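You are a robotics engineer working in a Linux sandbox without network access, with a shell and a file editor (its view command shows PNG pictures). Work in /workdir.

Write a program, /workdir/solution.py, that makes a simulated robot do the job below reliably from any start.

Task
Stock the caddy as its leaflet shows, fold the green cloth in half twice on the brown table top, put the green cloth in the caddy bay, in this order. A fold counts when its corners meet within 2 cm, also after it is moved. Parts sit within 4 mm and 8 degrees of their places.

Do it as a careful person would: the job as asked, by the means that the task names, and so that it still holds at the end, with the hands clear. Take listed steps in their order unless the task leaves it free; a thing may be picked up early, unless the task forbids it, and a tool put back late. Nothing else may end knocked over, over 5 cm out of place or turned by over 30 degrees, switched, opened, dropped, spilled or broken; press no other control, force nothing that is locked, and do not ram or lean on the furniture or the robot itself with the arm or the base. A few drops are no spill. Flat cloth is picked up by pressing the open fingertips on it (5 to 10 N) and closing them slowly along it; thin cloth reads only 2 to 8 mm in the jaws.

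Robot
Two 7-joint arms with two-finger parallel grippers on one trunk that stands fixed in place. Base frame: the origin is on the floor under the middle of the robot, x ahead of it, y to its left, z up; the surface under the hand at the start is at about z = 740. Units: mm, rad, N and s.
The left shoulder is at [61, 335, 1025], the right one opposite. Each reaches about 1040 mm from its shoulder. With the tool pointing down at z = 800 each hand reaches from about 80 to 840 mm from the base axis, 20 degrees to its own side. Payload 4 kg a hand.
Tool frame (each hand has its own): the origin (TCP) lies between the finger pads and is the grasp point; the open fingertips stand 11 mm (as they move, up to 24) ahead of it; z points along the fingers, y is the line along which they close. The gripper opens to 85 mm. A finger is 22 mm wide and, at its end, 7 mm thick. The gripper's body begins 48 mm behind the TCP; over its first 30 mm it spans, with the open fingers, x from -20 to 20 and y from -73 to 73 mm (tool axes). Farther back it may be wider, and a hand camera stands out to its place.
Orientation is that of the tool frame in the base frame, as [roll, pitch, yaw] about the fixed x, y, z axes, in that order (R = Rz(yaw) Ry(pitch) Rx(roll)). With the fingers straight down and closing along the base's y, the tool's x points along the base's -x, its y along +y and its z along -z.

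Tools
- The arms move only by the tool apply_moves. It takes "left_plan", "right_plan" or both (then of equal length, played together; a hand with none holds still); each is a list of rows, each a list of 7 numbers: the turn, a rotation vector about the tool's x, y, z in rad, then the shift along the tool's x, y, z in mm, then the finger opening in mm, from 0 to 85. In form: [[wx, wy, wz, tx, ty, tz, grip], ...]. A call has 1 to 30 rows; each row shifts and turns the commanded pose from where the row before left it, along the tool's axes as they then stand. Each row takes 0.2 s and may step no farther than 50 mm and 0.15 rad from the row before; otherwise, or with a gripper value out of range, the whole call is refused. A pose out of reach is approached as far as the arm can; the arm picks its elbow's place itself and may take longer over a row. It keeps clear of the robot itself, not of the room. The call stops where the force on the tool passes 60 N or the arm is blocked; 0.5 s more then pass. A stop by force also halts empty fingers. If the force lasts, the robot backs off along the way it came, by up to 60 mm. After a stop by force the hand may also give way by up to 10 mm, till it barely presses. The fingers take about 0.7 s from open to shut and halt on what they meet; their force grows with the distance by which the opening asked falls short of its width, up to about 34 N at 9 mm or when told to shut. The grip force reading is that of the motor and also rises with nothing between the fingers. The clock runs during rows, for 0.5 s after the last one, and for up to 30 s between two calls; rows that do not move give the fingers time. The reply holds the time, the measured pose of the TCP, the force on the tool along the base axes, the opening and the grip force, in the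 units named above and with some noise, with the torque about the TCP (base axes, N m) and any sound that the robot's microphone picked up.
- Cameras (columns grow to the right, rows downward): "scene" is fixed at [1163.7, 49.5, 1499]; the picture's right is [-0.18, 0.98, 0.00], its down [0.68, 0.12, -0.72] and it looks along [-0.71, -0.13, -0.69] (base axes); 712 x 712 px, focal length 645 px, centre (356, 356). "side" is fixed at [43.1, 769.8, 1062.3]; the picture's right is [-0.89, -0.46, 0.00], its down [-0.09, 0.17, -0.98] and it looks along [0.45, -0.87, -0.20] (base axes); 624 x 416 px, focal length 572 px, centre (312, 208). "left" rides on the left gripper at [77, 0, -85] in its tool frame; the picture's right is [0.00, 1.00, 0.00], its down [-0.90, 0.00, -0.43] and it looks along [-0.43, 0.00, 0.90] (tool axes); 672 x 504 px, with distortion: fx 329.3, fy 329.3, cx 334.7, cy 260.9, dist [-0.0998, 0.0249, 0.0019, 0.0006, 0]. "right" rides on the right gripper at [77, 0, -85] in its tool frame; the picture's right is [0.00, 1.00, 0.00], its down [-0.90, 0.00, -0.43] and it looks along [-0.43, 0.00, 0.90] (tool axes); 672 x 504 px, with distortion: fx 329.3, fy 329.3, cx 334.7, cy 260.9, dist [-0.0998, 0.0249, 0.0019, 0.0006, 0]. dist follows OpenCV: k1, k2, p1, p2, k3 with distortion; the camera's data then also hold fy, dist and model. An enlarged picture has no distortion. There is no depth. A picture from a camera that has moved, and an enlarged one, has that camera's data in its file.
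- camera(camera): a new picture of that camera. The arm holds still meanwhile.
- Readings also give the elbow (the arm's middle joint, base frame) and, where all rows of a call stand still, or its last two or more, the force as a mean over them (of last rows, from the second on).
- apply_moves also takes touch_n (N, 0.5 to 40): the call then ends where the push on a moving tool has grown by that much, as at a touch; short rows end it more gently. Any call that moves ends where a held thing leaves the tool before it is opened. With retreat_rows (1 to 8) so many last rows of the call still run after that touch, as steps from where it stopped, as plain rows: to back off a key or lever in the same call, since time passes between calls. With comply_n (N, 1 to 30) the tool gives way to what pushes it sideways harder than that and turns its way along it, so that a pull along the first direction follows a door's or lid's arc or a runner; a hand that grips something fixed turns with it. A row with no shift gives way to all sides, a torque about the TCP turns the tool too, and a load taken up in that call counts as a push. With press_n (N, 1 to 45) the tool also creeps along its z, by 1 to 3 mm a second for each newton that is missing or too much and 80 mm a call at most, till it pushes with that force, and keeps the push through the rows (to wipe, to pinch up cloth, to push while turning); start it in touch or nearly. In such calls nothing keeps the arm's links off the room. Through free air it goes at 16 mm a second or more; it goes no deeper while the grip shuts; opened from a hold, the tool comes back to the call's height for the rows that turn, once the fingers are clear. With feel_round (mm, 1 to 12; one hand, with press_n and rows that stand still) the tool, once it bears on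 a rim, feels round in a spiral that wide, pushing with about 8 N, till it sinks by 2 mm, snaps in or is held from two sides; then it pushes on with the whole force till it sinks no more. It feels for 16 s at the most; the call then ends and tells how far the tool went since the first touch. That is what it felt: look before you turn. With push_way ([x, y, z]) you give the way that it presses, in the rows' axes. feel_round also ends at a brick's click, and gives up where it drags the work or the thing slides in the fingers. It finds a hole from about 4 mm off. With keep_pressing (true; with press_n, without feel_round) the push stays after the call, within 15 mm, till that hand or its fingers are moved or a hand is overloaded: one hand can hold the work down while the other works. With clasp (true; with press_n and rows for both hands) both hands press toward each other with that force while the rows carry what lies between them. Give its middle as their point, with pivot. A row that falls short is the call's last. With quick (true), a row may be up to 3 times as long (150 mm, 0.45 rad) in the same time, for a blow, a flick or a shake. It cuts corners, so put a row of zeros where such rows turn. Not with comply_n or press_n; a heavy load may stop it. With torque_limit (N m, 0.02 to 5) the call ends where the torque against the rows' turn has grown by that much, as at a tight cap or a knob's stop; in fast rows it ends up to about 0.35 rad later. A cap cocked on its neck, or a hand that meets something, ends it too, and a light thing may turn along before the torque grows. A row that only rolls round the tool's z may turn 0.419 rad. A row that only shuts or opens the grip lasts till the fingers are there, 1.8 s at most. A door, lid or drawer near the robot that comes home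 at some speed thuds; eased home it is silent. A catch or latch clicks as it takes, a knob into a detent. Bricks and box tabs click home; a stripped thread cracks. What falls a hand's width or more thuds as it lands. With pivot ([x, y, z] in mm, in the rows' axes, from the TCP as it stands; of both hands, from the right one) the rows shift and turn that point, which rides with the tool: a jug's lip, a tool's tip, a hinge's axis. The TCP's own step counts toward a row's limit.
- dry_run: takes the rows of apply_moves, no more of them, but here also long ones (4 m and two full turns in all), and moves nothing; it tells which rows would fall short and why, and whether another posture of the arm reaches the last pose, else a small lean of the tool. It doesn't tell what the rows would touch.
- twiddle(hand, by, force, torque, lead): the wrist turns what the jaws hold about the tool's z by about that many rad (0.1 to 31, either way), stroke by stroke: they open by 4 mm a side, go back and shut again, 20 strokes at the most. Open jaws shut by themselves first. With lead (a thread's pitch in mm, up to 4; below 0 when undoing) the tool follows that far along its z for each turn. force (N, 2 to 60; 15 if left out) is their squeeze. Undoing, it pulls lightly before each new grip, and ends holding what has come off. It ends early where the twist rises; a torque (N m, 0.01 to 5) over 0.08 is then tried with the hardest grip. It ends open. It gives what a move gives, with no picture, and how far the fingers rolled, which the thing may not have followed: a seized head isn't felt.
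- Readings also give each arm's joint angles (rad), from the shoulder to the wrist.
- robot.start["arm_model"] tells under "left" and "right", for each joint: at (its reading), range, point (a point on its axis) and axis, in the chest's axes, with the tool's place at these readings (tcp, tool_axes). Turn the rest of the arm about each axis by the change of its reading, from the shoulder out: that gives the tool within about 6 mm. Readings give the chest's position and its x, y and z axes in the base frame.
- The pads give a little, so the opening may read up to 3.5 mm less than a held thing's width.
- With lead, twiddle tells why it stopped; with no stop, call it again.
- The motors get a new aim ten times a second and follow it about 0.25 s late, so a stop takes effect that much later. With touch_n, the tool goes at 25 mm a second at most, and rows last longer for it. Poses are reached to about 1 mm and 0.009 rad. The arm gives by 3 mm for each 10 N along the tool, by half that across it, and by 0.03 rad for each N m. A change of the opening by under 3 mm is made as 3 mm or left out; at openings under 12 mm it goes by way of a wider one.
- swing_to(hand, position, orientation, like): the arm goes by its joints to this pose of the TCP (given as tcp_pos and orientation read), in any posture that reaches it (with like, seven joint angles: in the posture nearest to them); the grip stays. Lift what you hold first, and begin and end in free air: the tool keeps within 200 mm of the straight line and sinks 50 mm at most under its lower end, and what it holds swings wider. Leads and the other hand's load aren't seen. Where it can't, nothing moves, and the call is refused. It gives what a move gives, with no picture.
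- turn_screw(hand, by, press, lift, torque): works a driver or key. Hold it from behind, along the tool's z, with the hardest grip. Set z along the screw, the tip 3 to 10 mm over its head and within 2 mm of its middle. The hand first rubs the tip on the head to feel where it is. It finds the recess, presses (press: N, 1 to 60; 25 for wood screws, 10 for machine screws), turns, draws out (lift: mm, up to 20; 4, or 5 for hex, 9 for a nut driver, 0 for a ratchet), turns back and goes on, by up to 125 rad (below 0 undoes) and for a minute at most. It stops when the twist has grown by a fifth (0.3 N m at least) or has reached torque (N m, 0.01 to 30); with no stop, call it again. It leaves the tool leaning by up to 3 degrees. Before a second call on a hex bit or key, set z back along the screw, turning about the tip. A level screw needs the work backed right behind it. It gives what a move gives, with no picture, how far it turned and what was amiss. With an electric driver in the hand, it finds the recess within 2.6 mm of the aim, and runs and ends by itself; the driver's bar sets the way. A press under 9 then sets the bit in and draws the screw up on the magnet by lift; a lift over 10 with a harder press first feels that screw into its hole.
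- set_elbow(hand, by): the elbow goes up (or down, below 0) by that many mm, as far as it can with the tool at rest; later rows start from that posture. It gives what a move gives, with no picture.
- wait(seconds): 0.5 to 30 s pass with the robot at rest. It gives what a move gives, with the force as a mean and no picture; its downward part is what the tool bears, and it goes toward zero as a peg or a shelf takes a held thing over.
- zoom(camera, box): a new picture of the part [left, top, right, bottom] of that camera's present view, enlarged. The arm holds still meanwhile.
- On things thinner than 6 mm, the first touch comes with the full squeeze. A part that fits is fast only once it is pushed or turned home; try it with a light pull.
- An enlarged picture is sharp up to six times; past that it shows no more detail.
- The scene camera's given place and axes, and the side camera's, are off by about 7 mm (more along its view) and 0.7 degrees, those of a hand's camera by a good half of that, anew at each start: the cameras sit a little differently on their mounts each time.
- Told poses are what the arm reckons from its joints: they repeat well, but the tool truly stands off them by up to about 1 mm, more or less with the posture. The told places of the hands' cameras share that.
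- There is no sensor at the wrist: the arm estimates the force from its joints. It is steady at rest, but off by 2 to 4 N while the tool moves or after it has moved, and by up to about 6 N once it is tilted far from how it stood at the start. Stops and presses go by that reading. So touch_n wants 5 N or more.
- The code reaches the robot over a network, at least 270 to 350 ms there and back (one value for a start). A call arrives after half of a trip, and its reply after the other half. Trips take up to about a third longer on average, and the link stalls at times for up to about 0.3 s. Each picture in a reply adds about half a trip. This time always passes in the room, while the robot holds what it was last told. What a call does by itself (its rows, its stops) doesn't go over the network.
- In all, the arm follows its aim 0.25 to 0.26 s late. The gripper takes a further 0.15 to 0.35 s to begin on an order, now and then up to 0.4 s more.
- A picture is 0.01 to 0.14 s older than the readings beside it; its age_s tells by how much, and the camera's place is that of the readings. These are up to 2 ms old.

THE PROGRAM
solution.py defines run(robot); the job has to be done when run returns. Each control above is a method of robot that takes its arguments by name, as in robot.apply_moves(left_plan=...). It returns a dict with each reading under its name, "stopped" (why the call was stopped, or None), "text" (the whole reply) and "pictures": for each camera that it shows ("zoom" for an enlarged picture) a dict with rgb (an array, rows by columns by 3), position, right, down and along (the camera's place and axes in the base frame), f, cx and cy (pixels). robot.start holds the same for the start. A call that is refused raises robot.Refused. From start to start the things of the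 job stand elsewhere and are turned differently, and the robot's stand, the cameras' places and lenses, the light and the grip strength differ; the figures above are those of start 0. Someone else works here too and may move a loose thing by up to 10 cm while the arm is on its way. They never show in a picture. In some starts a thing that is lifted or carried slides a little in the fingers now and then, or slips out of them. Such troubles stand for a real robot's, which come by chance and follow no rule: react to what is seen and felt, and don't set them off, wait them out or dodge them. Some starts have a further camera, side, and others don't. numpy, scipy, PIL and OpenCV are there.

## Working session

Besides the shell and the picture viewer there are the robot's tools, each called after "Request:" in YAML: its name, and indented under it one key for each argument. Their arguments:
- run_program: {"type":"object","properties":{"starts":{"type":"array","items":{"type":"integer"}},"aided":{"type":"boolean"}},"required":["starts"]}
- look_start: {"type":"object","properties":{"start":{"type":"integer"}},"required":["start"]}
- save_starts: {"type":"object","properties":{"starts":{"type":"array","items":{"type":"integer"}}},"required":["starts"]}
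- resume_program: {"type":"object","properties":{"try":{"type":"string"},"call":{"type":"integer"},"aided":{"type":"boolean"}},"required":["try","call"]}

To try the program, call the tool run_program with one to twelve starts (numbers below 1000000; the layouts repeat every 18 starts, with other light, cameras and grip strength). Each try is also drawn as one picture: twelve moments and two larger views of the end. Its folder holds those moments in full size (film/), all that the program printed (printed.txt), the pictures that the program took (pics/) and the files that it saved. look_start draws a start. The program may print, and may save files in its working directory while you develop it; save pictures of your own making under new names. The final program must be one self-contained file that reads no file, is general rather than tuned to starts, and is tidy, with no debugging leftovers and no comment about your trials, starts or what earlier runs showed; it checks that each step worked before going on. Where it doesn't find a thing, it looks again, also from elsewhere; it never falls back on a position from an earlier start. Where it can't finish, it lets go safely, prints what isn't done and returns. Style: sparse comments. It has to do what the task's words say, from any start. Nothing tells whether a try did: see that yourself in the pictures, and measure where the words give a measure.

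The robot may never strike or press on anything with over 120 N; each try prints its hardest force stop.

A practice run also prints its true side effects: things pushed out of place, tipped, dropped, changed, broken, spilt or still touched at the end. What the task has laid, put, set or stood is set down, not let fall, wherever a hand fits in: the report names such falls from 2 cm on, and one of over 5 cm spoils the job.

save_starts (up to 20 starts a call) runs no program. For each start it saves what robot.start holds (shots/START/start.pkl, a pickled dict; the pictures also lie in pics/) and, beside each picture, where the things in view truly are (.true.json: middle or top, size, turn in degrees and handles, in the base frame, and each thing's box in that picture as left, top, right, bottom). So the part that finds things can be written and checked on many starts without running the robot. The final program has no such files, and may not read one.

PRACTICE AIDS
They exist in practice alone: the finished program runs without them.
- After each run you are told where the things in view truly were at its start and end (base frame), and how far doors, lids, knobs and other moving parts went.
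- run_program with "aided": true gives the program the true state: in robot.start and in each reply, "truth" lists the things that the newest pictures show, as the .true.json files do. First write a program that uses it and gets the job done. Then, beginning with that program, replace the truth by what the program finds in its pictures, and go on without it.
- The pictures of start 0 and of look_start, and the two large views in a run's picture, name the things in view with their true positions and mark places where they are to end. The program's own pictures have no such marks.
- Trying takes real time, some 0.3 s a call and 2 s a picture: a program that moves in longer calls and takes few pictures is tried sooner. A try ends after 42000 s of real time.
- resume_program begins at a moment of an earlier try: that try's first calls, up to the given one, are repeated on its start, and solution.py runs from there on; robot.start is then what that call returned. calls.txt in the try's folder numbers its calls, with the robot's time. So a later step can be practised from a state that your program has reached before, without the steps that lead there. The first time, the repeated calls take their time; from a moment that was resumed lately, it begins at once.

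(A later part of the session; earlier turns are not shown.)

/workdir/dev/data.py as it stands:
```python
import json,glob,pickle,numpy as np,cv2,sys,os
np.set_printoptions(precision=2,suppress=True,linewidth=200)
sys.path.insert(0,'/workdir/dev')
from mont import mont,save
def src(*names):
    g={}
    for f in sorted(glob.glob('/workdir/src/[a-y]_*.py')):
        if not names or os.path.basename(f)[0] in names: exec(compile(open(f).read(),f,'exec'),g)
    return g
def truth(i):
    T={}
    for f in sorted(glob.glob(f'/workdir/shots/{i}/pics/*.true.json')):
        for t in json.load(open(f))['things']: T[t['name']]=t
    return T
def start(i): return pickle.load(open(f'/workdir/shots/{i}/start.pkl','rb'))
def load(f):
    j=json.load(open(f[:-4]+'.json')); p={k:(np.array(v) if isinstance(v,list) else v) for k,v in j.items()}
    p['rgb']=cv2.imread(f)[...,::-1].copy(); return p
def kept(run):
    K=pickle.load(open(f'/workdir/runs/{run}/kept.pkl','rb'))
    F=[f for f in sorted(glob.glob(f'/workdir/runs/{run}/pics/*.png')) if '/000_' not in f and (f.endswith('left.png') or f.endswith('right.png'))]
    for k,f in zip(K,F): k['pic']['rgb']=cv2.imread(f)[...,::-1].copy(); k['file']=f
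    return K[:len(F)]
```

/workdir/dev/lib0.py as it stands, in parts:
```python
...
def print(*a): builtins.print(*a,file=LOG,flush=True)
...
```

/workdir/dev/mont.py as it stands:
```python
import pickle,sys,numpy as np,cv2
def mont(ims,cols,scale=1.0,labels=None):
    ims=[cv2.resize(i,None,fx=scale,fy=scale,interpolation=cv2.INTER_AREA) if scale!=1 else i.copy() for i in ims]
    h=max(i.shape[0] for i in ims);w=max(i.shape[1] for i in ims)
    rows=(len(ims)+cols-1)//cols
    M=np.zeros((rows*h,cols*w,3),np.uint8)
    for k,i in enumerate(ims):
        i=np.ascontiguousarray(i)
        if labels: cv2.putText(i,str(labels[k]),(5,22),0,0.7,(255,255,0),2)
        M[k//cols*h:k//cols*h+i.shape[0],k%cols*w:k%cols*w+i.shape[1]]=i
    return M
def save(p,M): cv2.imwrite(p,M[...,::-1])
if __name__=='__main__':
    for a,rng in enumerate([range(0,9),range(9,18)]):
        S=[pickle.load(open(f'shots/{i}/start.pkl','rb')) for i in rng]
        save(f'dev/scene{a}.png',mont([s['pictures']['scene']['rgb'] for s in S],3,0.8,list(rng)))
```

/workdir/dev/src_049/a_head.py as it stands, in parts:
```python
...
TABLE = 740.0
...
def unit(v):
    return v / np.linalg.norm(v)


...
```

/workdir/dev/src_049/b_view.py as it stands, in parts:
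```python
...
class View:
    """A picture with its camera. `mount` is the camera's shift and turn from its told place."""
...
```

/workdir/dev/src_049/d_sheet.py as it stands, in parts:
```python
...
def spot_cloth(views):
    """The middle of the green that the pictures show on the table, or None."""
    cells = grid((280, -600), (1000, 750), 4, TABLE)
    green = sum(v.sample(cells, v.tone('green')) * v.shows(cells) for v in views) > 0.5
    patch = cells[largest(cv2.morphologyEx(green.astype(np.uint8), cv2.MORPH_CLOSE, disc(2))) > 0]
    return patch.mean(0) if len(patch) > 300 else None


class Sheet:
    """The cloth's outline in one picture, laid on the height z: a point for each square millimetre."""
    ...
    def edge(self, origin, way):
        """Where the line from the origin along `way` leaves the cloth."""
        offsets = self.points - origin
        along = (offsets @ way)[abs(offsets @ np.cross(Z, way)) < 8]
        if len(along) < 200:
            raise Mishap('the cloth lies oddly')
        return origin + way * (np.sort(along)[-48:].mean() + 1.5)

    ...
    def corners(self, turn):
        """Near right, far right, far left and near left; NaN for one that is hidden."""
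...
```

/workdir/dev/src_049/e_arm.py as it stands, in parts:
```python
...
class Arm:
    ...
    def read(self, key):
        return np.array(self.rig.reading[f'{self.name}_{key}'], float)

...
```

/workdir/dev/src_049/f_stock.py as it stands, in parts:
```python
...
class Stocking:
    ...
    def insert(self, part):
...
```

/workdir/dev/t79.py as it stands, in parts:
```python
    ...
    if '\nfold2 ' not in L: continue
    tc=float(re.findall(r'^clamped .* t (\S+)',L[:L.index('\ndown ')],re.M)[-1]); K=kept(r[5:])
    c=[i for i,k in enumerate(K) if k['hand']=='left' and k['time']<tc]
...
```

View /workdir/dev/a.png

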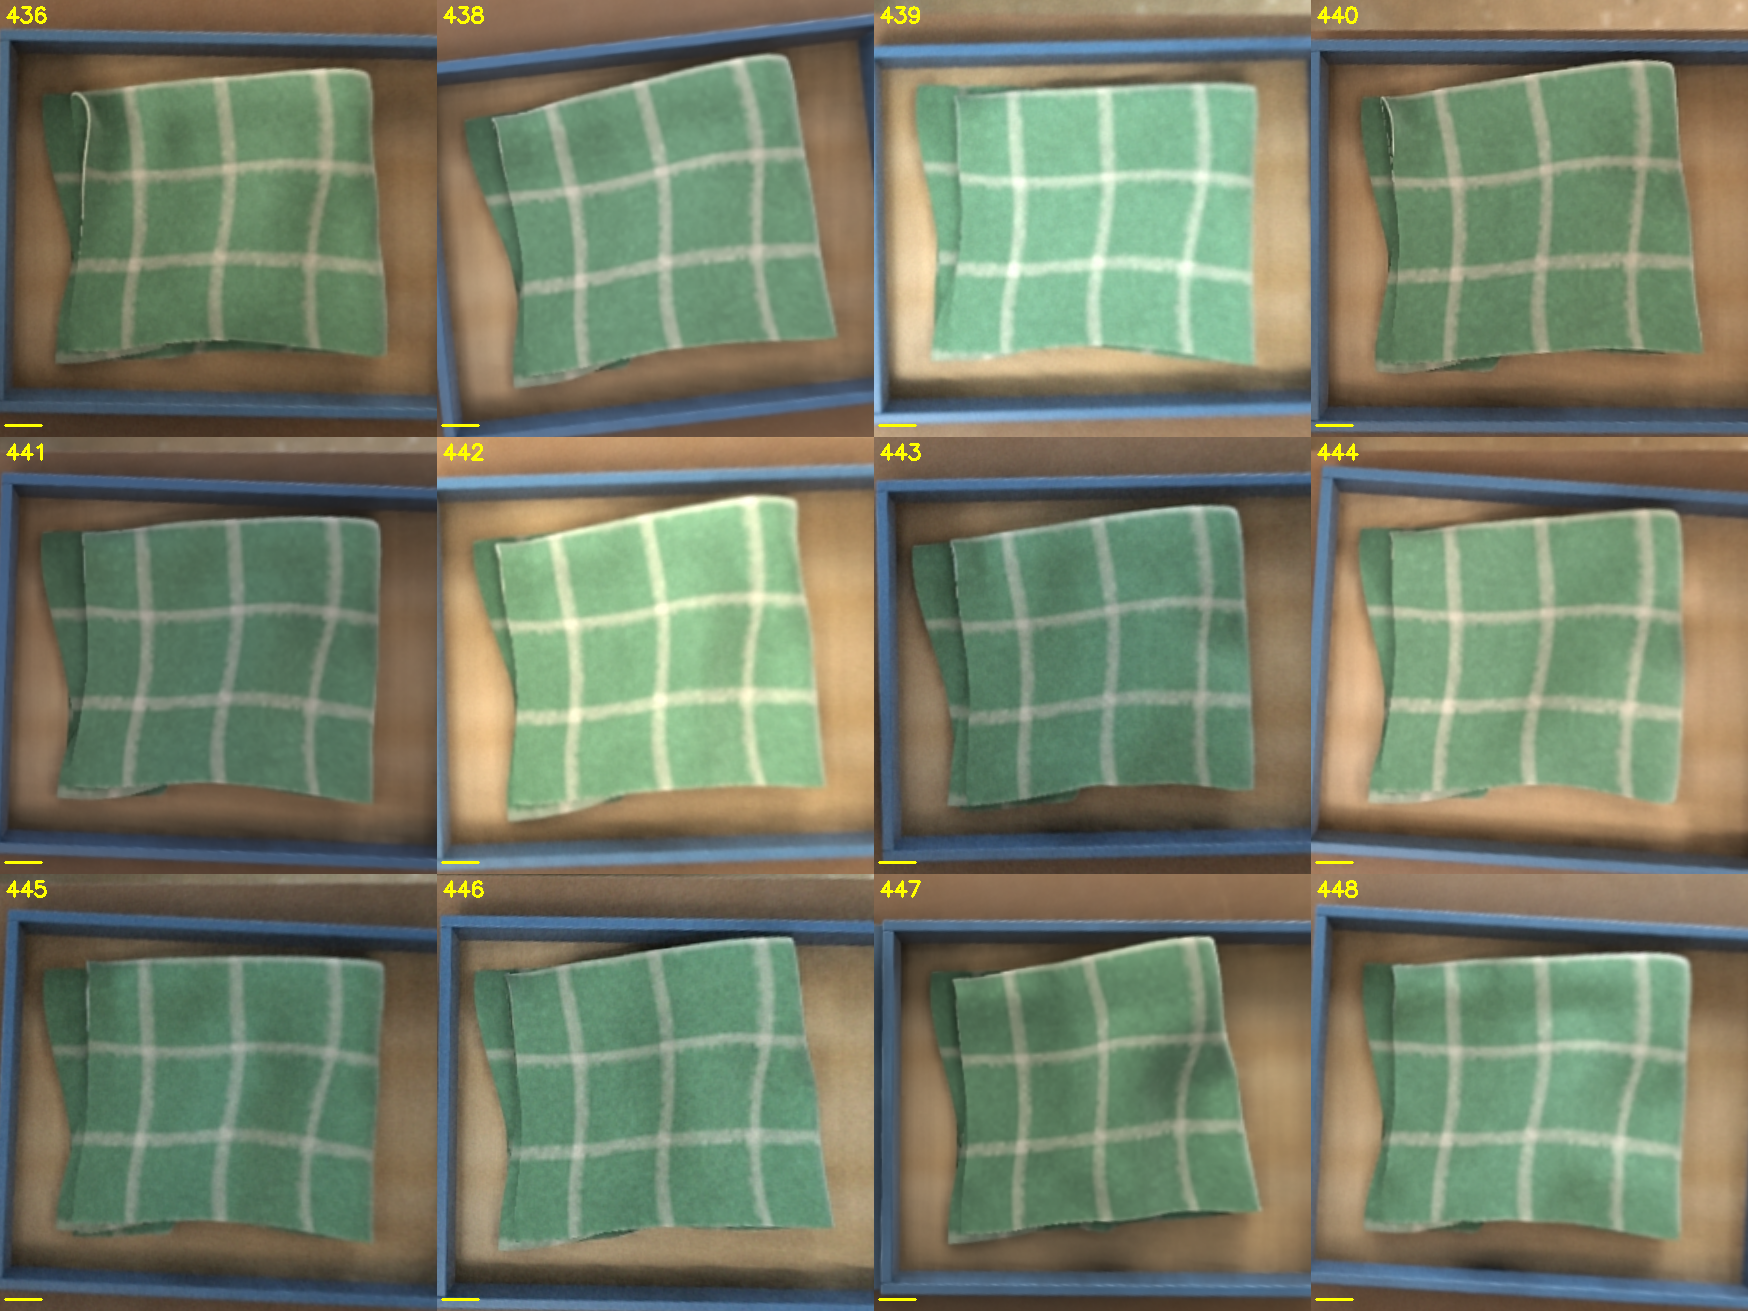

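```bash
cd /workdir; cat dev/t62.py; echo ------; cat dev/t65.py; echo -----; sed -n 1,80p dev/shim.py; grep -E '^(down|fold2|pushed|clamped|hung|over|laid|bay) ' runs/048_start431/log.txt
```

```text
import sys,re,ast; sys.path.insert(0,'dev')
from data import *
np.set_printoptions(precision=0,suppress=True,linewidth=220)
def rep(C,A):
    D=(C-C[2:].mean(0))@A
    return np.r_[D[:2].mean(0)[:2],max(np.linalg.norm(a-b) for a in C for b in C)]
for pat in sys.argv[1:]:
  for r in sorted(glob.glob(f'runs/{pat}_*')):
    L=open(r+'/log.txt').read(); var=re.search(r'VAR.*',L); var=var[0][4:60] if var else ''
    m1=re.search(r'fold1 (\[\[.*?\]\])',L)
    if 'fold2 ' not in L: print(r[5:],var,'no fold2'); continue
    C1=np.array(ast.literal_eval(m1[1]),float)
    ac=(C1[2:].mean(0)-C1[:2].mean(0)); ac[2]=0; ac/=np.linalg.norm(ac); A=np.array([np.cross(ac,[0,0,1]),ac,[0,0,1]]).T
    Ab=np.array([[0,-1,0],[1,0,0],[0,0,1]]).T; out=[]
    for tag,c in re.findall(r'^(down|fold2|pushed|clamped|laid|bay) (\[\[.*?\]\])',L[L.index('\ndown '):],re.M):
        out.append(f"{tag[:4]}{rep(np.array(ast.literal_eval(c),float),A if tag in('down','fold2') else np.eye(3) if tag in('pushed','clamped') else Ab)}")
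    print(r[-3:],var,' '.join(out).replace('.',''))
------
import sys; sys.path.insert(0,'dev')
from data import *
g=src(); g['note']=lambda *a:None; globals().update(g)
ims=[];lab=[]
for r in sorted(glob.glob(f'runs/{sys.argv[1]}_*')):
    for f in sorted(glob.glob(r+'/pics/*left.png'))[4:]:
        v=View(load(f),None,85); p=spot_cloth([v])
        if p is None or v.told[2]<1000: continue
        try: s=Sheet(v,p,744)
        except Exception: continue
        if 24000<s.area<36000: break
    else: continue
    a,b=np.meshgrid(np.arange(120,-120,-0.55),np.arange(120,-120,-0.55),indexing='ij')
    im=v.sample(at(s.centre,746)+a[...,None]*X+b[...,None]*Y).astype(np.uint8).copy()
    cv2.line(im,(5,425),(41,425),(255,255,0),2)
    ims.append(im); lab.append(r[-3:])
save('dev/a.png',mont(ims,4,1,lab))
-----
# ---- dev shim
import builtins, time, pickle
np.set_printoptions(precision=1, suppress=True, linewidth=200)
LOG = open('log.txt', 'w'); T0 = time.time(); KEPT = []; _TR = {}
def note(*a): builtins.print(*a, file=LOG, flush=True)
def TRUTH(rig):
    for t in rig.reading.get('truth') or []: _TR[t['name']] = t
    return _TR
def keep(arm, picture):
    KEPT.append(dict(hand=arm.name, pic={k: v for k, v in picture.items() if k != 'rgb'}, mount=arm.mount.copy(), width=arm.width,
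                     pos=arm.position, axes=arm.axes, time=arm.rig.reading['time_s'], truth={k: v for k, v in TRUTH(arm.rig).items() if 'mailer' not in k}))
    pickle.dump(KEPT, open('kept.pkl', 'wb'))
def told(rig, part, foot, tag):
    t = TRUTH(rig).get(part.name)
    if t: note('  ', tag, part.name[:6], 'pic', len(KEPT) - 1, 'err', None if foot is None else foot + part.axis * part.height / 2 - t['centre'], 'tilt', t.get('tilt'), 't', rig.reading['time_s'])
LAY={0: [440, 133, 1047], 1: [513, 178, 1006], 2: [452, 84, 1089], 3: [518, 167, 1016], 4: [451, 91, 1085], 5: [507, 197, 997], 6: [376, 18, 991], 7: [498, 218, 982], 8: [450, 91, 1073], 9: [456, 56, 983], 10: [453, 77, 1071], 11: [376, -6, 1084], 12: [534, 100, 1018], 13: [375, 29, 1032], 14: [512, 181, 1012], 15: [432, 159, 1090], 16: [453, 82, 1039], 17: [376, 10, 1022]}
def layout(robot):
    p=np.array(robot.start['left_tcp_pos']); return min(LAY,key=lambda k:np.linalg.norm(p-LAY[k]))
def true_corners(rig): return np.array(TRUTH(rig)['green cloth']['own_corners'])
def gaps(rig, tag):
    if 'green cloth' not in TRUTH(rig): return note(tag, 't', rig.reading['time_s'])
    C = true_corners(rig); t = TRUTH(rig)['green cloth']
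    note(tag, C.astype(int).tolist(), np.array([np.linalg.norm(C[i]-C[j]) for i, j in [(0,1),(3,2),(0,3),(1,2),(0,2),(1,3)]]).round().astype(int), t['top_z'], t['lies_open'], 't', rig.reading['time_s'], 'wall', round(time.time()-T0))
def peek(rig, P, half=170, cam='scene'):
    pic = rig.robot.start['pictures'].get(cam)
    if pic is None: return
    v = View(pic); u = v.project(P); k = half * v.focal[0] / v.local(P)[2]; H, W = pic['rgb'].shape[:2]
    box = [int(max(0, u[0]-k)), int(max(0, u[1]-k)), int(min(W, u[0]+k)), int(min(H, u[1]+k))]
    if box[2] - box[0] > 20 and box[3] - box[1] > 20: rig.robot.zoom(camera=cam, box=box)
CAD = {0:(570,-308),1:(617,-214),2:(559,-338),3:(586,-272),4:(513,-364),5:(610,-221),6:(521,-358),7:(538,-224),8:(556,-333),9:(604,-321),10:(553,-318),11:(550,-361),12:(587,-319),13:(600,-366),14:(668,-265),15:(571,-253),16:(568,-298),17:(545,-367)}
def layout(rig): return min(CAD, key=lambda k: dist(CAD[k], TRUTH(rig)['blue caddy']['centre']))
def AIDED(rig): return 'green cloth' in TRUTH(rig)
def nadir(arm, p, yaw, tag):
    if not np.isfinite(p).all(): return
    arm.fly(arm.pulled_in(at(p, TABLE + 135) + 77 * heading(yaw)), yaw); arm.look(); note(tag, len(KEPT) - 1, p.round(1).tolist())
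def flap(rig, tag):
    if AIDED(rig):
        arm = rig.right; note('FLAP', tag, ((true_corners(rig) - arm.position) @ arm.axes - 24 * Z).round().astype(int).tolist())
clamped [[300, -213, 758], [305, -204, 753], [365, 153, 741], [361, 146, 742]] [ 11   8 364 362 372 355] 758.0 0.53 t 179.9 wall 713
down [[367, 145, 771], [372, 141, 770], [370, 152, 741], [366, 145, 742]] [ 6  8 29 31 31 29] 786.0 0.26 t 197.1 wall 961
fold2 [[361, 154, 742], [367, 151, 745], [369, 152, 741], [366, 145, 742]] [ 7  8 10  5  8  7] 788.0 0.26 t 204.4 wall 1037
pushed [[307, 155, 737], [309, 152, 743], [315, 154, 735], [312, 146, 737]] [ 7  9 10 10  8  9] 788.0 0.26 t 234.2 wall 1150
clamped [[309, 159, 758], [311, 155, 760], [315, 153, 751], [314, 146, 756]] [ 5  9 14 10 11 10] 788.0 0.26 t 256.4 wall 1221
hung [[455, 128, 992], [459, 124, 990], [452, 122, 983], [454, 115, 986]] [ 6  8 14 10 11 11] 992.0 0.11 t 262.6 wall 1286
over [[614, -488, 993], [609, -492, 991], [609, -483, 984], [602, -487, 987]] [ 7  9 13 11 11  9] 993.0 0.11 t 271.0 wall 1375
laid [[679, -310, 781], [674, -315, 782], [673, -306, 768], [666, -309, 773]] [ 7  9 15 17 15 13] 786.0 0.24 t 278.1 wall 1447
bay [[681, -294, 748], [672, -296, 751], [675, -297, 747], [668, -296, 748]] [10  7 13  5  7  5] 785.0 0.26 t 283.2 wall 1490
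```

```bash
cd /workdir; python3 dev/t62.py 048; python3 dev/t62.py 047
```

```text
421 7 R 1 W 1 down[ 4 -8 31] fold[-3 -5 11] push[-2  0 11] clam[ 0  2 11] laid[ 9  2 22] bay[ 2  2 11]
423 9 R 1 W 1 down[-0 -6 34] fold[-5  3 10] push[-5  3 11] clam[-2  6 15] laid[10  8 32] bay[ 2  6 11]
424 10 R 1 W 3 down[ 2 -5 32] fold[-5  1 10] push[-5  2 11] clam[-3  4 15] laid[ 4  3 18] bay[ 0  5 13]
425 11 R 2 W 1 down[  2 -10  31] fold[-4 -3 10] push[-2  4 11] clam[-2  6 13] laid[ 6  6 16] bay[ 2  6 14]
429 15 R 2 W 1 down[ 3 -5 27] fold[-3  2  9] push[-4  3 10] clam[-2  4 11] laid[ 6  3 21] bay[ 0  4 11]
430 16 R 1 W 2 down[ 3 -4 28] fold[-3  3 10] push[-3  2 10] clam[-1  4 13] laid[ 3  3 14] bay[ 3  6 13]
431 17 R 2 W 3 down[ 2 -5 31] fold[-4  3 10] push[-6  4 10] clam[-4  8 14] laid[ 5  7 17] bay[-2  5 13]
432 0 R 1 W 2 down[ -1 -10  31] fold[-9 -3 14] push[-6  4 11] push[-6  4 12] clam[-4  6 14] laid[ 0  4 14] bay[-2  5 13]
433 1 R 2 W 2 down[-0 -9 31] fold[-6 -7 12] push[-4 -2 10] clam[-2  0 11] laid[ 4  0 13] bay[ 4  2 10]
434 2 R 2 W 2 down[-8 -4 31] fold[-11   4  16] push[-9  2 15] clam[-10   5  18] laid[ 1  6 26] bay[-4  6 15]
435 3 R 1 W 3 down[ 6 -7 28] fold[ 0 -1  8] push[-0  1 11] clam[ 2  2 12] laid[ 9  4 23] bay[ 4  2 10]
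437 5 R 2 W 3 down[-6 -6 27] fold[-10   0  15] push[-10   0  14] clam[-10   2  14] laid[ 6  6 33] bay[-3  6 12]Traceback (most recent call last):
  File "/workdir/dev/t62.py", line 9, in <module>
    L=open(r+'/log.txt').read(); var=re.search(r'VAR.*',L); var=var[0][4:60] if var else ''
      ~~~~^^^^^^^^^^^^^^
FileNotFoundError: [Errno 2] No such file or directory: 'runs/047_start421/log.txt'
```

```bash
cd /workdir; cat > dev/t81.py <<'E'
import sys,re,ast; sys.path.insert(0,'dev')
from data import *
g=src(); g['note']=lambda *a:None; globals().update(g)
np.set_printoptions(precision=1,suppress=True,linewidth=220)
R=[];ims=[];lab=[]
for pat in sys.argv[1:]:
  for r in sorted(glob.glob(f'runs/{pat}_*')):
    if not os.path.exists(r+'/log.txt'): continue
    L=open(r+'/log.txt').read()
    if '\nfold2 ' not in L: continue
    tc=float(re.findall(r'^clamped .* t (\S+)',L[:L.index('\ndown ')],re.M)[-1]); K=kept(r[5:])
    c=[i for i,k in enumerate(K) if k['hand']=='left' and k['time']<tc]
    if not c: continue
    k=K[c[-1]]; kr=K[c[-1]+1]
    v=View(k['pic'],k['mount'],85); p=spot_cloth([v]); s=Sheet(v,p,TABLE+4); C=s.corners(0)
    vr=View(kr['pic'],kr['mount'],85); sr=Sheet(vr,p,TABLE+4)
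    T=np.array(k['truth']['green cloth']['own_corners'])
    across=unit(C[3]-C[0]); middle=(C[0]+C[3])/2; inward=np.cross(across,Z)
    get=lambda tag,t:np.array(ast.literal_eval(re.findall(r'^'+tag+r' (\[\[.*?\]\])',t,re.M)[-1]),float)+0.5
    Cl=get('clamped',L[:L.index('\ndown ')]); Dn=get('down',L); F=get('fold2',L); B=get('bay',L)
    u=lambda Q:(Q[:2].mean(0)-Q[2:].mean(0))@inward
    e=lambda s,d:(s.edge(middle+d*across+40*inward,-inward)-middle)@inward
    row=[*((T-middle)@inward),T[0,2]-740,u(T),u(Cl),u(Dn),u(F),B[2:,1].mean()-B[:2,1].mean(),e(s,-150),e(sr,-150),e(s,150),(sr.corners(0)[0]-middle)@inward,(C[1]-C[2])@inward]
    print(r[5:],'%2d'%(int(r[-3:])%18),' '.join('%6.1f'%x for x in row)); R.append(row)
R=np.array(R); print(' '*15,' '.join('%6.1f'%x for x in np.nanmean(R,0))); print(' '*15,' '.join('%6.1f'%x for x in np.nanstd(R,0)))
E
echo "cols: T0 T1 T2 T3 (inward) z0 | uT uClamp uDown uFold uBay | eL(-150) eR(-150) eL(150) cornerR farDiff"; python3 dev/t81.py 043 048; ls runs | cut -c1-3 | uniq -c | tr '\n' ' '
```

```text
cols: T0 T1 T2 T3 (inward) z0 | uT uClamp uDown uFold uBay | eL(-150) eR(-150) eL(150) cornerR farDiff
043_start378  0   -2.5    1.1    4.0    2.0   -4.0   -3.7   -2.8   -4.4   -8.6   -5.0   -1.0   -2.7    0.1   -2.5   -2.3
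043_start379  1   -3.8   -1.7    3.0    0.5    0.0   -4.6   -2.7    8.6    2.9    9.0   -1.9   -2.8   -0.4   -2.1   -1.8
043_start380  2   -4.5   -1.8    1.5   -0.5   -5.0   -3.6   -2.7   -3.3   -9.4    0.0   -1.1   -3.4    0.5   -3.1   -1.4
043_start381  3   -4.0   -0.3    0.8   -1.3   -5.0   -1.9   -1.6    4.3   -3.6    1.5   -2.2   -3.5    0.5   -3.3   -3.5
043_start382  4   -2.9    0.5    0.0   -2.9   -3.0    0.3    1.6   -1.0   -4.5    1.0   -2.1   -1.5    1.2   -1.0   -0.6
043_start383  5   -2.4    1.4    2.2    1.2   -7.0   -2.2   -1.3    8.9    1.8   12.5   -1.9   -1.9    0.0   -1.1   -3.2
043_start390 12   -3.6    0.1    4.1    1.9   -2.0   -4.8   -2.9   -4.8  -10.5   -4.5   -1.2   -2.8    2.0   -3.1   -2.4
043_start391 13   -2.0    1.7    3.9    1.9   -2.0   -3.0   -1.1    2.9   -2.4    3.5   -2.4   -2.2    0.7   -2.6   -1.2
043_start392 14   -2.9   -0.1    1.7   -0.3   -3.0   -2.2   -0.4    2.4   -4.0    4.0   -1.3   -2.5    0.7   -2.3   -1.0
      1 002       1 003       3 004       1 005       3 006       6 007       6 008      12 009      12 010      12 012      12 013      12 014      12 015      12 016      12 017       1 018       1 019      12 020      12 021      12 022      12 023      10 024      12 025       1 026       1 027       1 028       1 029      12 030      12 031      12 032      12 033       1 034       1 035       1 036       1 037      12 038       1 039      12 040      10 041      12 042      12 043      12 044      12 045      12 046      12 047      12 048      12 049 Traceback (most recent call last):
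  File "/workdir/dev/t81.py", line 20, in <module>
    Cl=get('clamped',L[:L.index('\ndown ')]); Dn=get('down',L); F=get('fold2',L); B=get('bay',L)
                                                                                    ~~~^^^^^^^^^
  File "/workdir/dev/t81.py", line 19, in <lambda>
    get=lambda tag,t:np.array(ast.literal_eval(re.findall(r'^'+tag+r' (\[\[.*?\]\])',t,re.M)[-1]),float)+0.5
                                               ~~~~~~~~~~~~~~~~~~~~~~~~~~~~~~~~~~~~~~~~~~~~~^^^^
IndexError: list index out of range
```

```bash
cd /workdir; sed -i "s/if '\\\\nfold2 ' not in L: continue/if '\\\\nbay [' not in L: continue/" dev/t81.py; echo "cols: T0 T1 T2 T3 (inward) z0 | uT uClamp uDown uFold uBay | eL(-150) eR(-150) eL(150) cornerR farDiff"; python3 dev/t81.py 043 048; cat src/e_arm.py
```

```text
cols: T0 T1 T2 T3 (inward) z0 | uT uClamp uDown uFold uBay | eL(-150) eR(-150) eL(150) cornerR farDiff
043_start378  0   -2.5    1.1    4.0    2.0   -4.0   -3.7   -2.8   -4.4   -8.6   -5.0   -1.0   -2.7    0.1   -2.5   -2.3
043_start379  1   -3.8   -1.7    3.0    0.5    0.0   -4.6   -2.7    8.6    2.9    9.0   -1.9   -2.8   -0.4   -2.1   -1.8
043_start380  2   -4.5   -1.8    1.5   -0.5   -5.0   -3.6   -2.7   -3.3   -9.4    0.0   -1.1   -3.4    0.5   -3.1   -1.4
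043_start381  3   -4.0   -0.3    0.8   -1.3   -5.0   -1.9   -1.6    4.3   -3.6    1.5   -2.2   -3.5    0.5   -3.3   -3.5
043_start382  4   -2.9    0.5    0.0   -2.9   -3.0    0.3    1.6   -1.0   -4.5    1.0   -2.1   -1.5    1.2   -1.0   -0.6
043_start383  5   -2.4    1.4    2.2    1.2   -7.0   -2.2   -1.3    8.9    1.8   12.5   -1.9   -1.9    0.0   -1.1   -3.2
043_start390 12   -3.6    0.1    4.1    1.9   -2.0   -4.8   -2.9   -4.8  -10.5   -4.5   -1.2   -2.8    2.0   -3.1   -2.4
043_start391 13   -2.0    1.7    3.9    1.9   -2.0   -3.0   -1.1    2.9   -2.4    3.5   -2.4   -2.2    0.7   -2.6   -1.2
043_start392 14   -2.9   -0.1    1.7   -0.3   -3.0   -2.2   -0.4    2.4   -4.0    4.0   -1.3   -2.5    0.7   -2.3   -1.0
043_start394 16   -4.5   -0.6    1.7    0.8   -6.0   -3.8   -3.3    2.3   -3.2    1.5   -2.1   -4.0   -0.1   -3.7   -4.9
043_start395 17   -3.5    1.4    3.9    2.8   -4.0   -4.4   -3.0    1.7   -5.8    6.0   -2.1   -2.3    0.3   -1.9   -1.9
048_start421  7   -2.0    1.8    0.8   -2.3   -1.0    0.7    3.0    3.9   -3.3    2.5   -0.9   -1.3    0.6   -0.9    1.2
048_start423  9   -3.4    0.3    3.5    1.5   -6.0   -4.0   -3.1   -0.2   -4.6    2.0   -2.0   -2.6    0.3   -2.8   -5.2
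048_start424 10   -5.5   -2.0    1.5   -0.5   -9.0   -4.3   -3.9    1.9   -5.2    0.0   -3.8   -5.4    0.5   -4.6   -5.4
048_start425 11   -1.7    2.0    2.5    0.5   -2.0   -1.3   -0.4    2.2   -3.6    1.5   -1.3   -0.8    0.4   -0.4   -0.7
048_start429 15   -3.3    1.5    0.6   -1.3   -1.0   -0.5    1.4    3.4   -3.4    0.0   -1.6   -1.4    0.5   -1.3   -1.2
048_start430 16   -3.3    0.4    1.7    0.8   -5.0   -2.6   -2.7    2.7   -2.9    3.0   -1.6   -2.2    0.3   -2.5   -2.3
048_start431 17   -6.8   -3.5   -0.3   -3.2   -9.0   -3.4   -2.5    2.4   -4.1   -1.5   -3.9   -4.5    0.3   -3.7   -7.3
048_start432  0   -3.7    0.0    1.6    0.6   -1.0   -3.0   -1.6   -1.0   -8.6   -1.5   -1.1   -2.2    0.5   -2.5   -0.9
048_start433  1   -2.8   -0.7    2.7    0.2   -6.0   -3.2   -2.4   -0.1   -6.0    4.0   -3.8   -4.7   -0.8   -3.4   -4.5
048_start434  2   -7.9   -5.3    3.1   -0.0  -14.0   -8.1   -9.6   -8.1  -10.8   -4.5   -5.5   -8.6    0.1   -7.2  -11.3
048_start435  3   -2.9    1.7    1.0   -2.0   -1.0   -0.1    2.3    5.8    0.2    4.0   -1.1   -2.1    0.9   -1.7    1.1
048_start437  5   -6.2   -2.4    2.8    0.6   -5.0   -6.0   -4.2   -6.3  -10.2   -3.0   -1.9   -4.9    0.2   -4.6   -4.0
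                  -3.7   -0.2    2.1    0.0   -4.4   -3.0   -1.9    1.1   -4.8    1.6   -2.1   -3.1    0.4   -2.7   -2.8
                   1.5    1.8    1.3    1.6    3.2    2.0    2.5    4.2    3.6    4.1    1.1    1.7    0.5    1.5    2.7
# ---------------------------------------------------------------- the arms

DOWN = np.diag([-1.0, 1.0, -1.0])
LEVEL = np.zeros(3)
CRUISE = 895.0


def attitude(yaw, lean=LEVEL):
    """Tool axes: fingers down, turned by yaw, then tipped so that the hand's body leans along `lean` (rad)."""
    return rotation(np.cross(Z, lean)) @ rotation(yaw * Z) @ DOWN


def yaw_and_lean(axes):
    flat = at(-axes[:, 2], 0)
    lean = flat / max(np.linalg.norm(flat), 1e-9) * np.arctan2(np.linalg.norm(flat), -axes[2, 2])
    return angle_of((rotation(-np.cross(Z, lean)) @ axes @ DOWN)[:, 0]), lean


class Arm:
    """One arm. A pose is [x, y, z, yaw, lean (3), grip]; waypoints are dicts that change some of it."""
    WRIST, NEAREST, REACH = 310.0, 270.0, 716.0

    def __init__(self, rig, name):
        self.rig, self.name = rig, name
        self.model = rig.robot.start['arm_model'][name]
        self.chest = np.array(rig.reading['chest position'], float)
        self.shoulder = self.joints(self.model['at'])[2][1] + self.chest
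        self.home = np.array([380, np.sign(self.shoulder[1]) * 480, 1020])
        self.mount, self.grip = np.zeros(6), 85.0

    def read(self, key):
        return np.array(self.rig.reading[f'{self.name}_{key}'], float)

    @property
    def position(self):
        return self.read('tcp_pos')

    @property
    def axes(self):
        return Rotation.from_euler('xyz', self.read('orientation')).as_matrix()

    @property
    def width(self):
        return float(self.read('grip_width'))

    def to_wrist(self, position, lean=LEVEL):
        return position - self.WRIST * attitude(0, lean)[:, 2] - self.shoulder

    def roll(self, position, yaw, lean=LEVEL):
        """The yaw counted from the arm's own plane. The last joint cannot pass 0."""
        return (yaw - angle_of(self.to_wrist(position, lean))) % (2 * np.pi)

    def reaches(self, position, yaw, lean=LEVEL):
        return (self.NEAREST < np.linalg.norm(self.to_wrist(position, lean)) < self.REACH
                and 0.5 < self.roll(position, yaw, lean) < 2 * np.pi - 0.5)

    def pulled_in(self, position, lean=LEVEL):
        """The nearest place at this height that is well within reach."""
        wrist = self.to_wrist(position, lean)
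        room = np.sqrt((self.REACH - 10) ** 2 - wrist[2] ** 2)
        return position - unit(at(wrist, 0)) * max(0, np.hypot(*wrist[:2]) - room)

    def pose(self):
        yaw, lean = yaw_and_lean(self.axes)
        return self.changed(np.r_[self.position, yaw, lean, self.grip], dict(yaw=yaw))

    def changed(self, pose, waypoint):
        """A `yaw` is reached the way round that the last joint allows, `axes` the shortest way."""
        yaw, lean, grip = waypoint.get('yaw', pose[3]), waypoint.get('lean', pose[4:7]), waypoint.get('grip', pose[7])
        if 'axes' in waypoint:
            yaw, lean = yaw_and_lean(waypoint['axes'])
        position = np.array(waypoint.get('to', pose[:3]), float) + waypoint.get('by', 0)
        if 'tip' in waypoint:
            position = waypoint['tip'] - attitude(yaw, lean)[:, 2] * tip_reach(grip)
        position[2] = waypoint.get('z', position[2])
        if 'yaw' in waypoint:
            return np.r_[position, angle_of(self.to_wrist(position, lean)) + self.roll(position, yaw, lean), lean, grip]
        return np.r_[position, pose[3] + wrap(yaw - pose[3]), lean, grip]

    def go(self, *waypoints, **options):
        return self.rig.go({self: waypoints}, **options)

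    def joints(self, angles):
        """Tool place and axes, and the joints' points and axes, from the chest."""
        turn, shift, points, axes = np.eye(3), np.zeros(3), [], []
        for point, axis, change in zip(self.model['point'], self.model['axis'], np.subtract(angles, self.model['at'])):
            point, axis = np.array(point), unit(np.array(axis))
            points.append(turn @ point + shift)
            axes.append(turn @ axis)
            step = rotation(axis * change)
            shift, turn = turn @ (point - step @ point) + shift, turn @ step
        return (turn @ self.model['tcp'] + shift, turn @ np.array(self.model['tool_axes']).T,
                np.array(points), np.array(axes))

    def swing(self, position):
        """Goes there with the elbow straight up, the posture that `roll` and `reaches` reckon with."""
        goal = attitude(np.pi + np.sign(self.read('joint angles')[6]) * np.pi / 2)
        angles = np.array([np.sign(self.model['axis'][0][2]) * angle_of(self.to_wrist(position)), 0.7, 0, 1.4, 0, 1, 0])
        for _ in range(80):
            tcp, tool, points, axes = self.joints(angles)
            miss = np.r_[(position - self.chest - tcp) / 300, Rotation.from_matrix(goal @ tool.T).as_rotvec()]
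            jacobian = np.r_[np.cross(axes, tcp - points).T / 300, axes.T] * [1, 1, 0, 1, 1, 1, 1]
            step = jacobian.T @ np.linalg.solve(jacobian @ jacobian.T + 1e-3 * np.eye(6), miss)
            angles += step / max(1, abs(step).max() / 0.4)
        self.rig.call('swing_to', hand=self.name, position=position.tolist(), like=wrap(angles).tolist(),
                      orientation=Rotation.from_matrix(goal).as_euler('xyz').tolist())

    def look(self):
        picture = self.rig.robot.camera(camera=self.name)['pictures'][self.name]
        keep(self, picture)  #dev
        return View(picture, self.mount, self.width)

    def vantage(self, target, yaw, height):
        """Where the TCP goes for the camera to see the target from that high, clear of the fingers."""
        return self.pulled_in(at(target, TABLE + height - 85) + heading(yaw) * (77 - 0.2 * height))

    def fly(self, position, yaw, lean=LEVEL, **more):
        """Goes there over everything that stands on the table."""
        here, height = self.pose(), max(position[2], CRUISE)
        self.go(dict(to=self.pulled_in(at(here, max(here[2], CRUISE)), here[4:7])),
                dict(to=self.pulled_in(at(position, height), lean), yaw=yaw, lean=lean, **more), dict(to=position))

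    def look_at(self, target, yaw, height):
        position = self.vantage(target, yaw, height)
        roll = self.roll(position, yaw)
        self.fly(position, yaw + np.clip(roll, 0.55, 2 * np.pi - 0.55) - roll)
        return self.look()

    def park(self):
        self.fly(self.home, np.pi, grip=85)

    def withdraw(self):
        """Lowers what the hand still holds until it is borne, lets go, backs off and parks."""
        if self.width > self.grip + 1.2 and self.position[2] > 800:
            self.go(dict(z=TABLE + 30), touch_n=8, step=10)
        if self.position[2] < CRUISE:
            lean = self.pose()[4:7]
            self.rig.play({self: [[0] * 6 + [min(self.width + 25, 85)]] * 4})
            with suppress(Mishap):
                self.go(dict(by=-40 * self.axes[:, 2], lean=0.8 * lean), dict(by=60 * Z, lean=0.6 * lean), step=20)
        if np.linalg.norm(self.position - self.home) > 20:
            self.park()


class Rig:
    def __init__(self, robot):
        self.robot, self.reading = robot, robot.start
        self.left, self.right = Arm(self, 'left'), Arm(self, 'right')

    def start_views(self):
        mounts = {arm.name: arm.mount for arm in (self.left, self.right)}
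        return [View(picture, mounts.get(name), 85 if name in mounts else None)
                for name, picture in self.robot.start['pictures'].items()]

    def fixed_views(self):
        """New pictures of the cameras that stand in the room."""
        return [View(self.robot.camera(camera=name)['pictures'][name])
                for name in self.robot.start['pictures'] if name not in HANDS]

    def withdraw(self):
        self.left.withdraw()
        self.right.withdraw()

    def call(self, control, **arguments):
        try:
            self.reading = getattr(self.robot, control)(**arguments)
        except self.robot.Refused as refusal:
            raise Failed(f'{control} was refused: {refusal}') from None
        if self.reading['stopped']: note('STOP', self.reading['stopped'])  #dev
        return self.reading['stopped']

    def play(self, plans, **options):
        for arm, rows in plans.items():
            arm.grip = rows[-1][6]
        return self.call('apply_moves', **{f'{arm.name}_plan': np.array(rows, float).tolist()
                                           for arm, rows in plans.items()}, **options)

    def go(self, paths, step=45, turn=0.14, rest=0, **options):
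        """Moves the arms together through their waypoints. With touch_n, tells whether a touch ended it."""
        poses = {arm: [arm.pose()] for arm in paths}
        for waypoints in zip(*paths.values()):
            legs = {arm: (poses[arm][-1], arm.changed(poses[arm][-1], w)) for arm, w in zip(paths, waypoints)}
            count = int(max(max(np.linalg.norm((b - a)[:3]) / step, np.linalg.norm((b - a)[3:7]) / turn)
                            for a, b in legs.values())) + 1
            for arm, (a, b) in legs.items():
                poses[arm] += [np.r_[p[:7], b[7]] for p in np.linspace(a, b, count + 1)[1:]]
        rows = {}
        for arm, path in poses.items():
            path += path[-1:] * rest
            frames = [attitude(p[3], p[4:7]) for p in path]
            rows[arm] = [[*Rotation.from_matrix(f.T @ g).as_rotvec(), *f.T @ (q - p)[:3], q[7]]
                         for p, q, f, g in zip(path, path[1:], frames, frames[1:])]
        for first in range(0, len(path) - 1, 30):
            stopped = self.play({arm: rows[arm][first:first + 30] for arm in rows}, **options)
            if stopped and 'touch_n' in options:
                return True
            if stopped:
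                raise Mishap(f'a move was stopped: {stopped}')
            for arm, path in poses.items():
                goal = path[min(first + 30, len(path) - 1)]
                turned = Rotation.from_matrix(arm.axes.T @ attitude(goal[3], goal[4:7])).magnitude()
                if np.linalg.norm(arm.position - goal[:3]) > 15 or turned > 0.1:
                    note('SHORT', goal, self.reading['text'])  #dev
                    raise Mishap(f'the {arm.name} hand fell short of a pose')
        return False
```

```bash
cd /workdir; for s in 440 443 444 447; do echo == $s; wc -l runs/049_start$s/calls.txt; done; cut -c1-170 runs/049_start440/calls.txt | head -125
```

```text
== 440
199 runs/049_start440/calls.txt
== 443
141 runs/049_start443/calls.txt
== 444
147 runs/049_start444/calls.txt
== 447
133 runs/049_start447/calls.txt
1 11.5 s swing_to
2 16.3 s swing_to
3 18.1 s apply_moves
4 18.4 s camera
5 22.3 s apply_moves
6 22.7 s camera
7 26.6 s apply_moves
8 26.9 s camera
9 32.0 s apply_moves
10 32.4 s camera
11 33.8 s apply_moves
12 34.2 s camera
13 35.4 s apply_moves
14 37.6 s apply_moves
15 39.7 s apply_moves
16 40.0 s camera
17 43.5 s apply_moves
18 43.9 s camera
19 45.1 s apply_moves
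20 47.2 s apply_moves
21 48.6 s apply_moves
22 49.6 s apply_moves
23 49.9 s camera
24 52.7 s apply_moves
25 53.0 s camera
26 54.3 s apply_moves
27 54.6 s camera
28 55.9 s apply_moves
29 58.7 s apply_moves
30 61.3 s apply_moves
31 61.6 s camera
32 65.8 s apply_moves
33 66.1 s camera
34 67.4 s apply_moves
35 71.0 s apply_moves
36 72.5 s apply_moves
37 73.7 s apply_moves
38 74.1 s camera
39 79.1 s apply_moves
40 79.4 s camera
41 80.9 s apply_moves
42 81.2 s camera
43 82.5 s apply_moves
44 85.7 s apply_moves
45 88.2 s apply_moves
46 88.6 s camera
47 92.7 s apply_moves
48 94.4 s apply_moves
49 97.7 s apply_moves
50 98.0 s camera
51 101.8 s apply_moves
52 102.2 s camera
53 106.0 s apply_moves
54 106.3 s camera
55 111.0 s apply_moves
56 111.3 s camera
57 115.2 s apply_moves
58 115.5 s camera
59 119.4 s apply_moves
60 119.7 s camera
61 124.6 s apply_moves
62 124.9 s camera
63 128.7 s apply_moves
64 129.1 s camera
65 132.9 s apply_moves
66 133.2 s camera
67 142.0 s apply_moves
68 142.4 s camera
69 143.8 s apply_moves
70 144.2 s camera
71 145.5 s apply_moves
72 148.4 s apply_moves
73 150.8 s apply_moves
74 151.1 s camera
75 154.8 s apply_moves
76 155.8 s apply_moves
77 158.2 s apply_moves
78 159.7 s apply_moves
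79 160.9 s apply_moves
80 162.3 s apply_moves
81 165.3 s apply_moves
82 165.6 s camera
83 169.5 s apply_moves
84 169.8 s camera
85 173.7 s apply_moves
86 174.0 s camera
87 182.0 s apply_moves
88 182.3 s camera
89 183.8 s apply_moves
90 184.1 s camera
91 185.4 s apply_moves
92 187.9 s apply_moves
93 190.5 s apply_moves
94 190.8 s camera
95 196.5 s apply_moves
96 197.6 s apply_moves
97 199.8 s apply_moves
98 201.7 s apply_moves
99 203.1 s apply_moves
100 204.5 s apply_moves
101 206.9 s apply_moves
102 207.3 s camera
103 211.1 s apply_moves
104 211.5 s camera
105 215.3 s apply_moves
106 215.7 s camera
107 221.6 s apply_moves
108 221.9 s camera
109 223.3 s apply_moves
110 223.7 s camera
111 224.9 s apply_moves
112 228.2 s apply_moves
113 230.5 s apply_moves
114 230.8 s camera
115 234.6 s apply_moves
116 234.9 s camera
117 236.3 s apply_moves
118 238.3 s apply_moves
119 240.0 s apply_moves
120 241.2 s apply_moves
121 241.6 s camera
122 244.9 s apply_moves
123 245.2 s camera
124 245.8 s camera
125 249.8 s apply_moves
```

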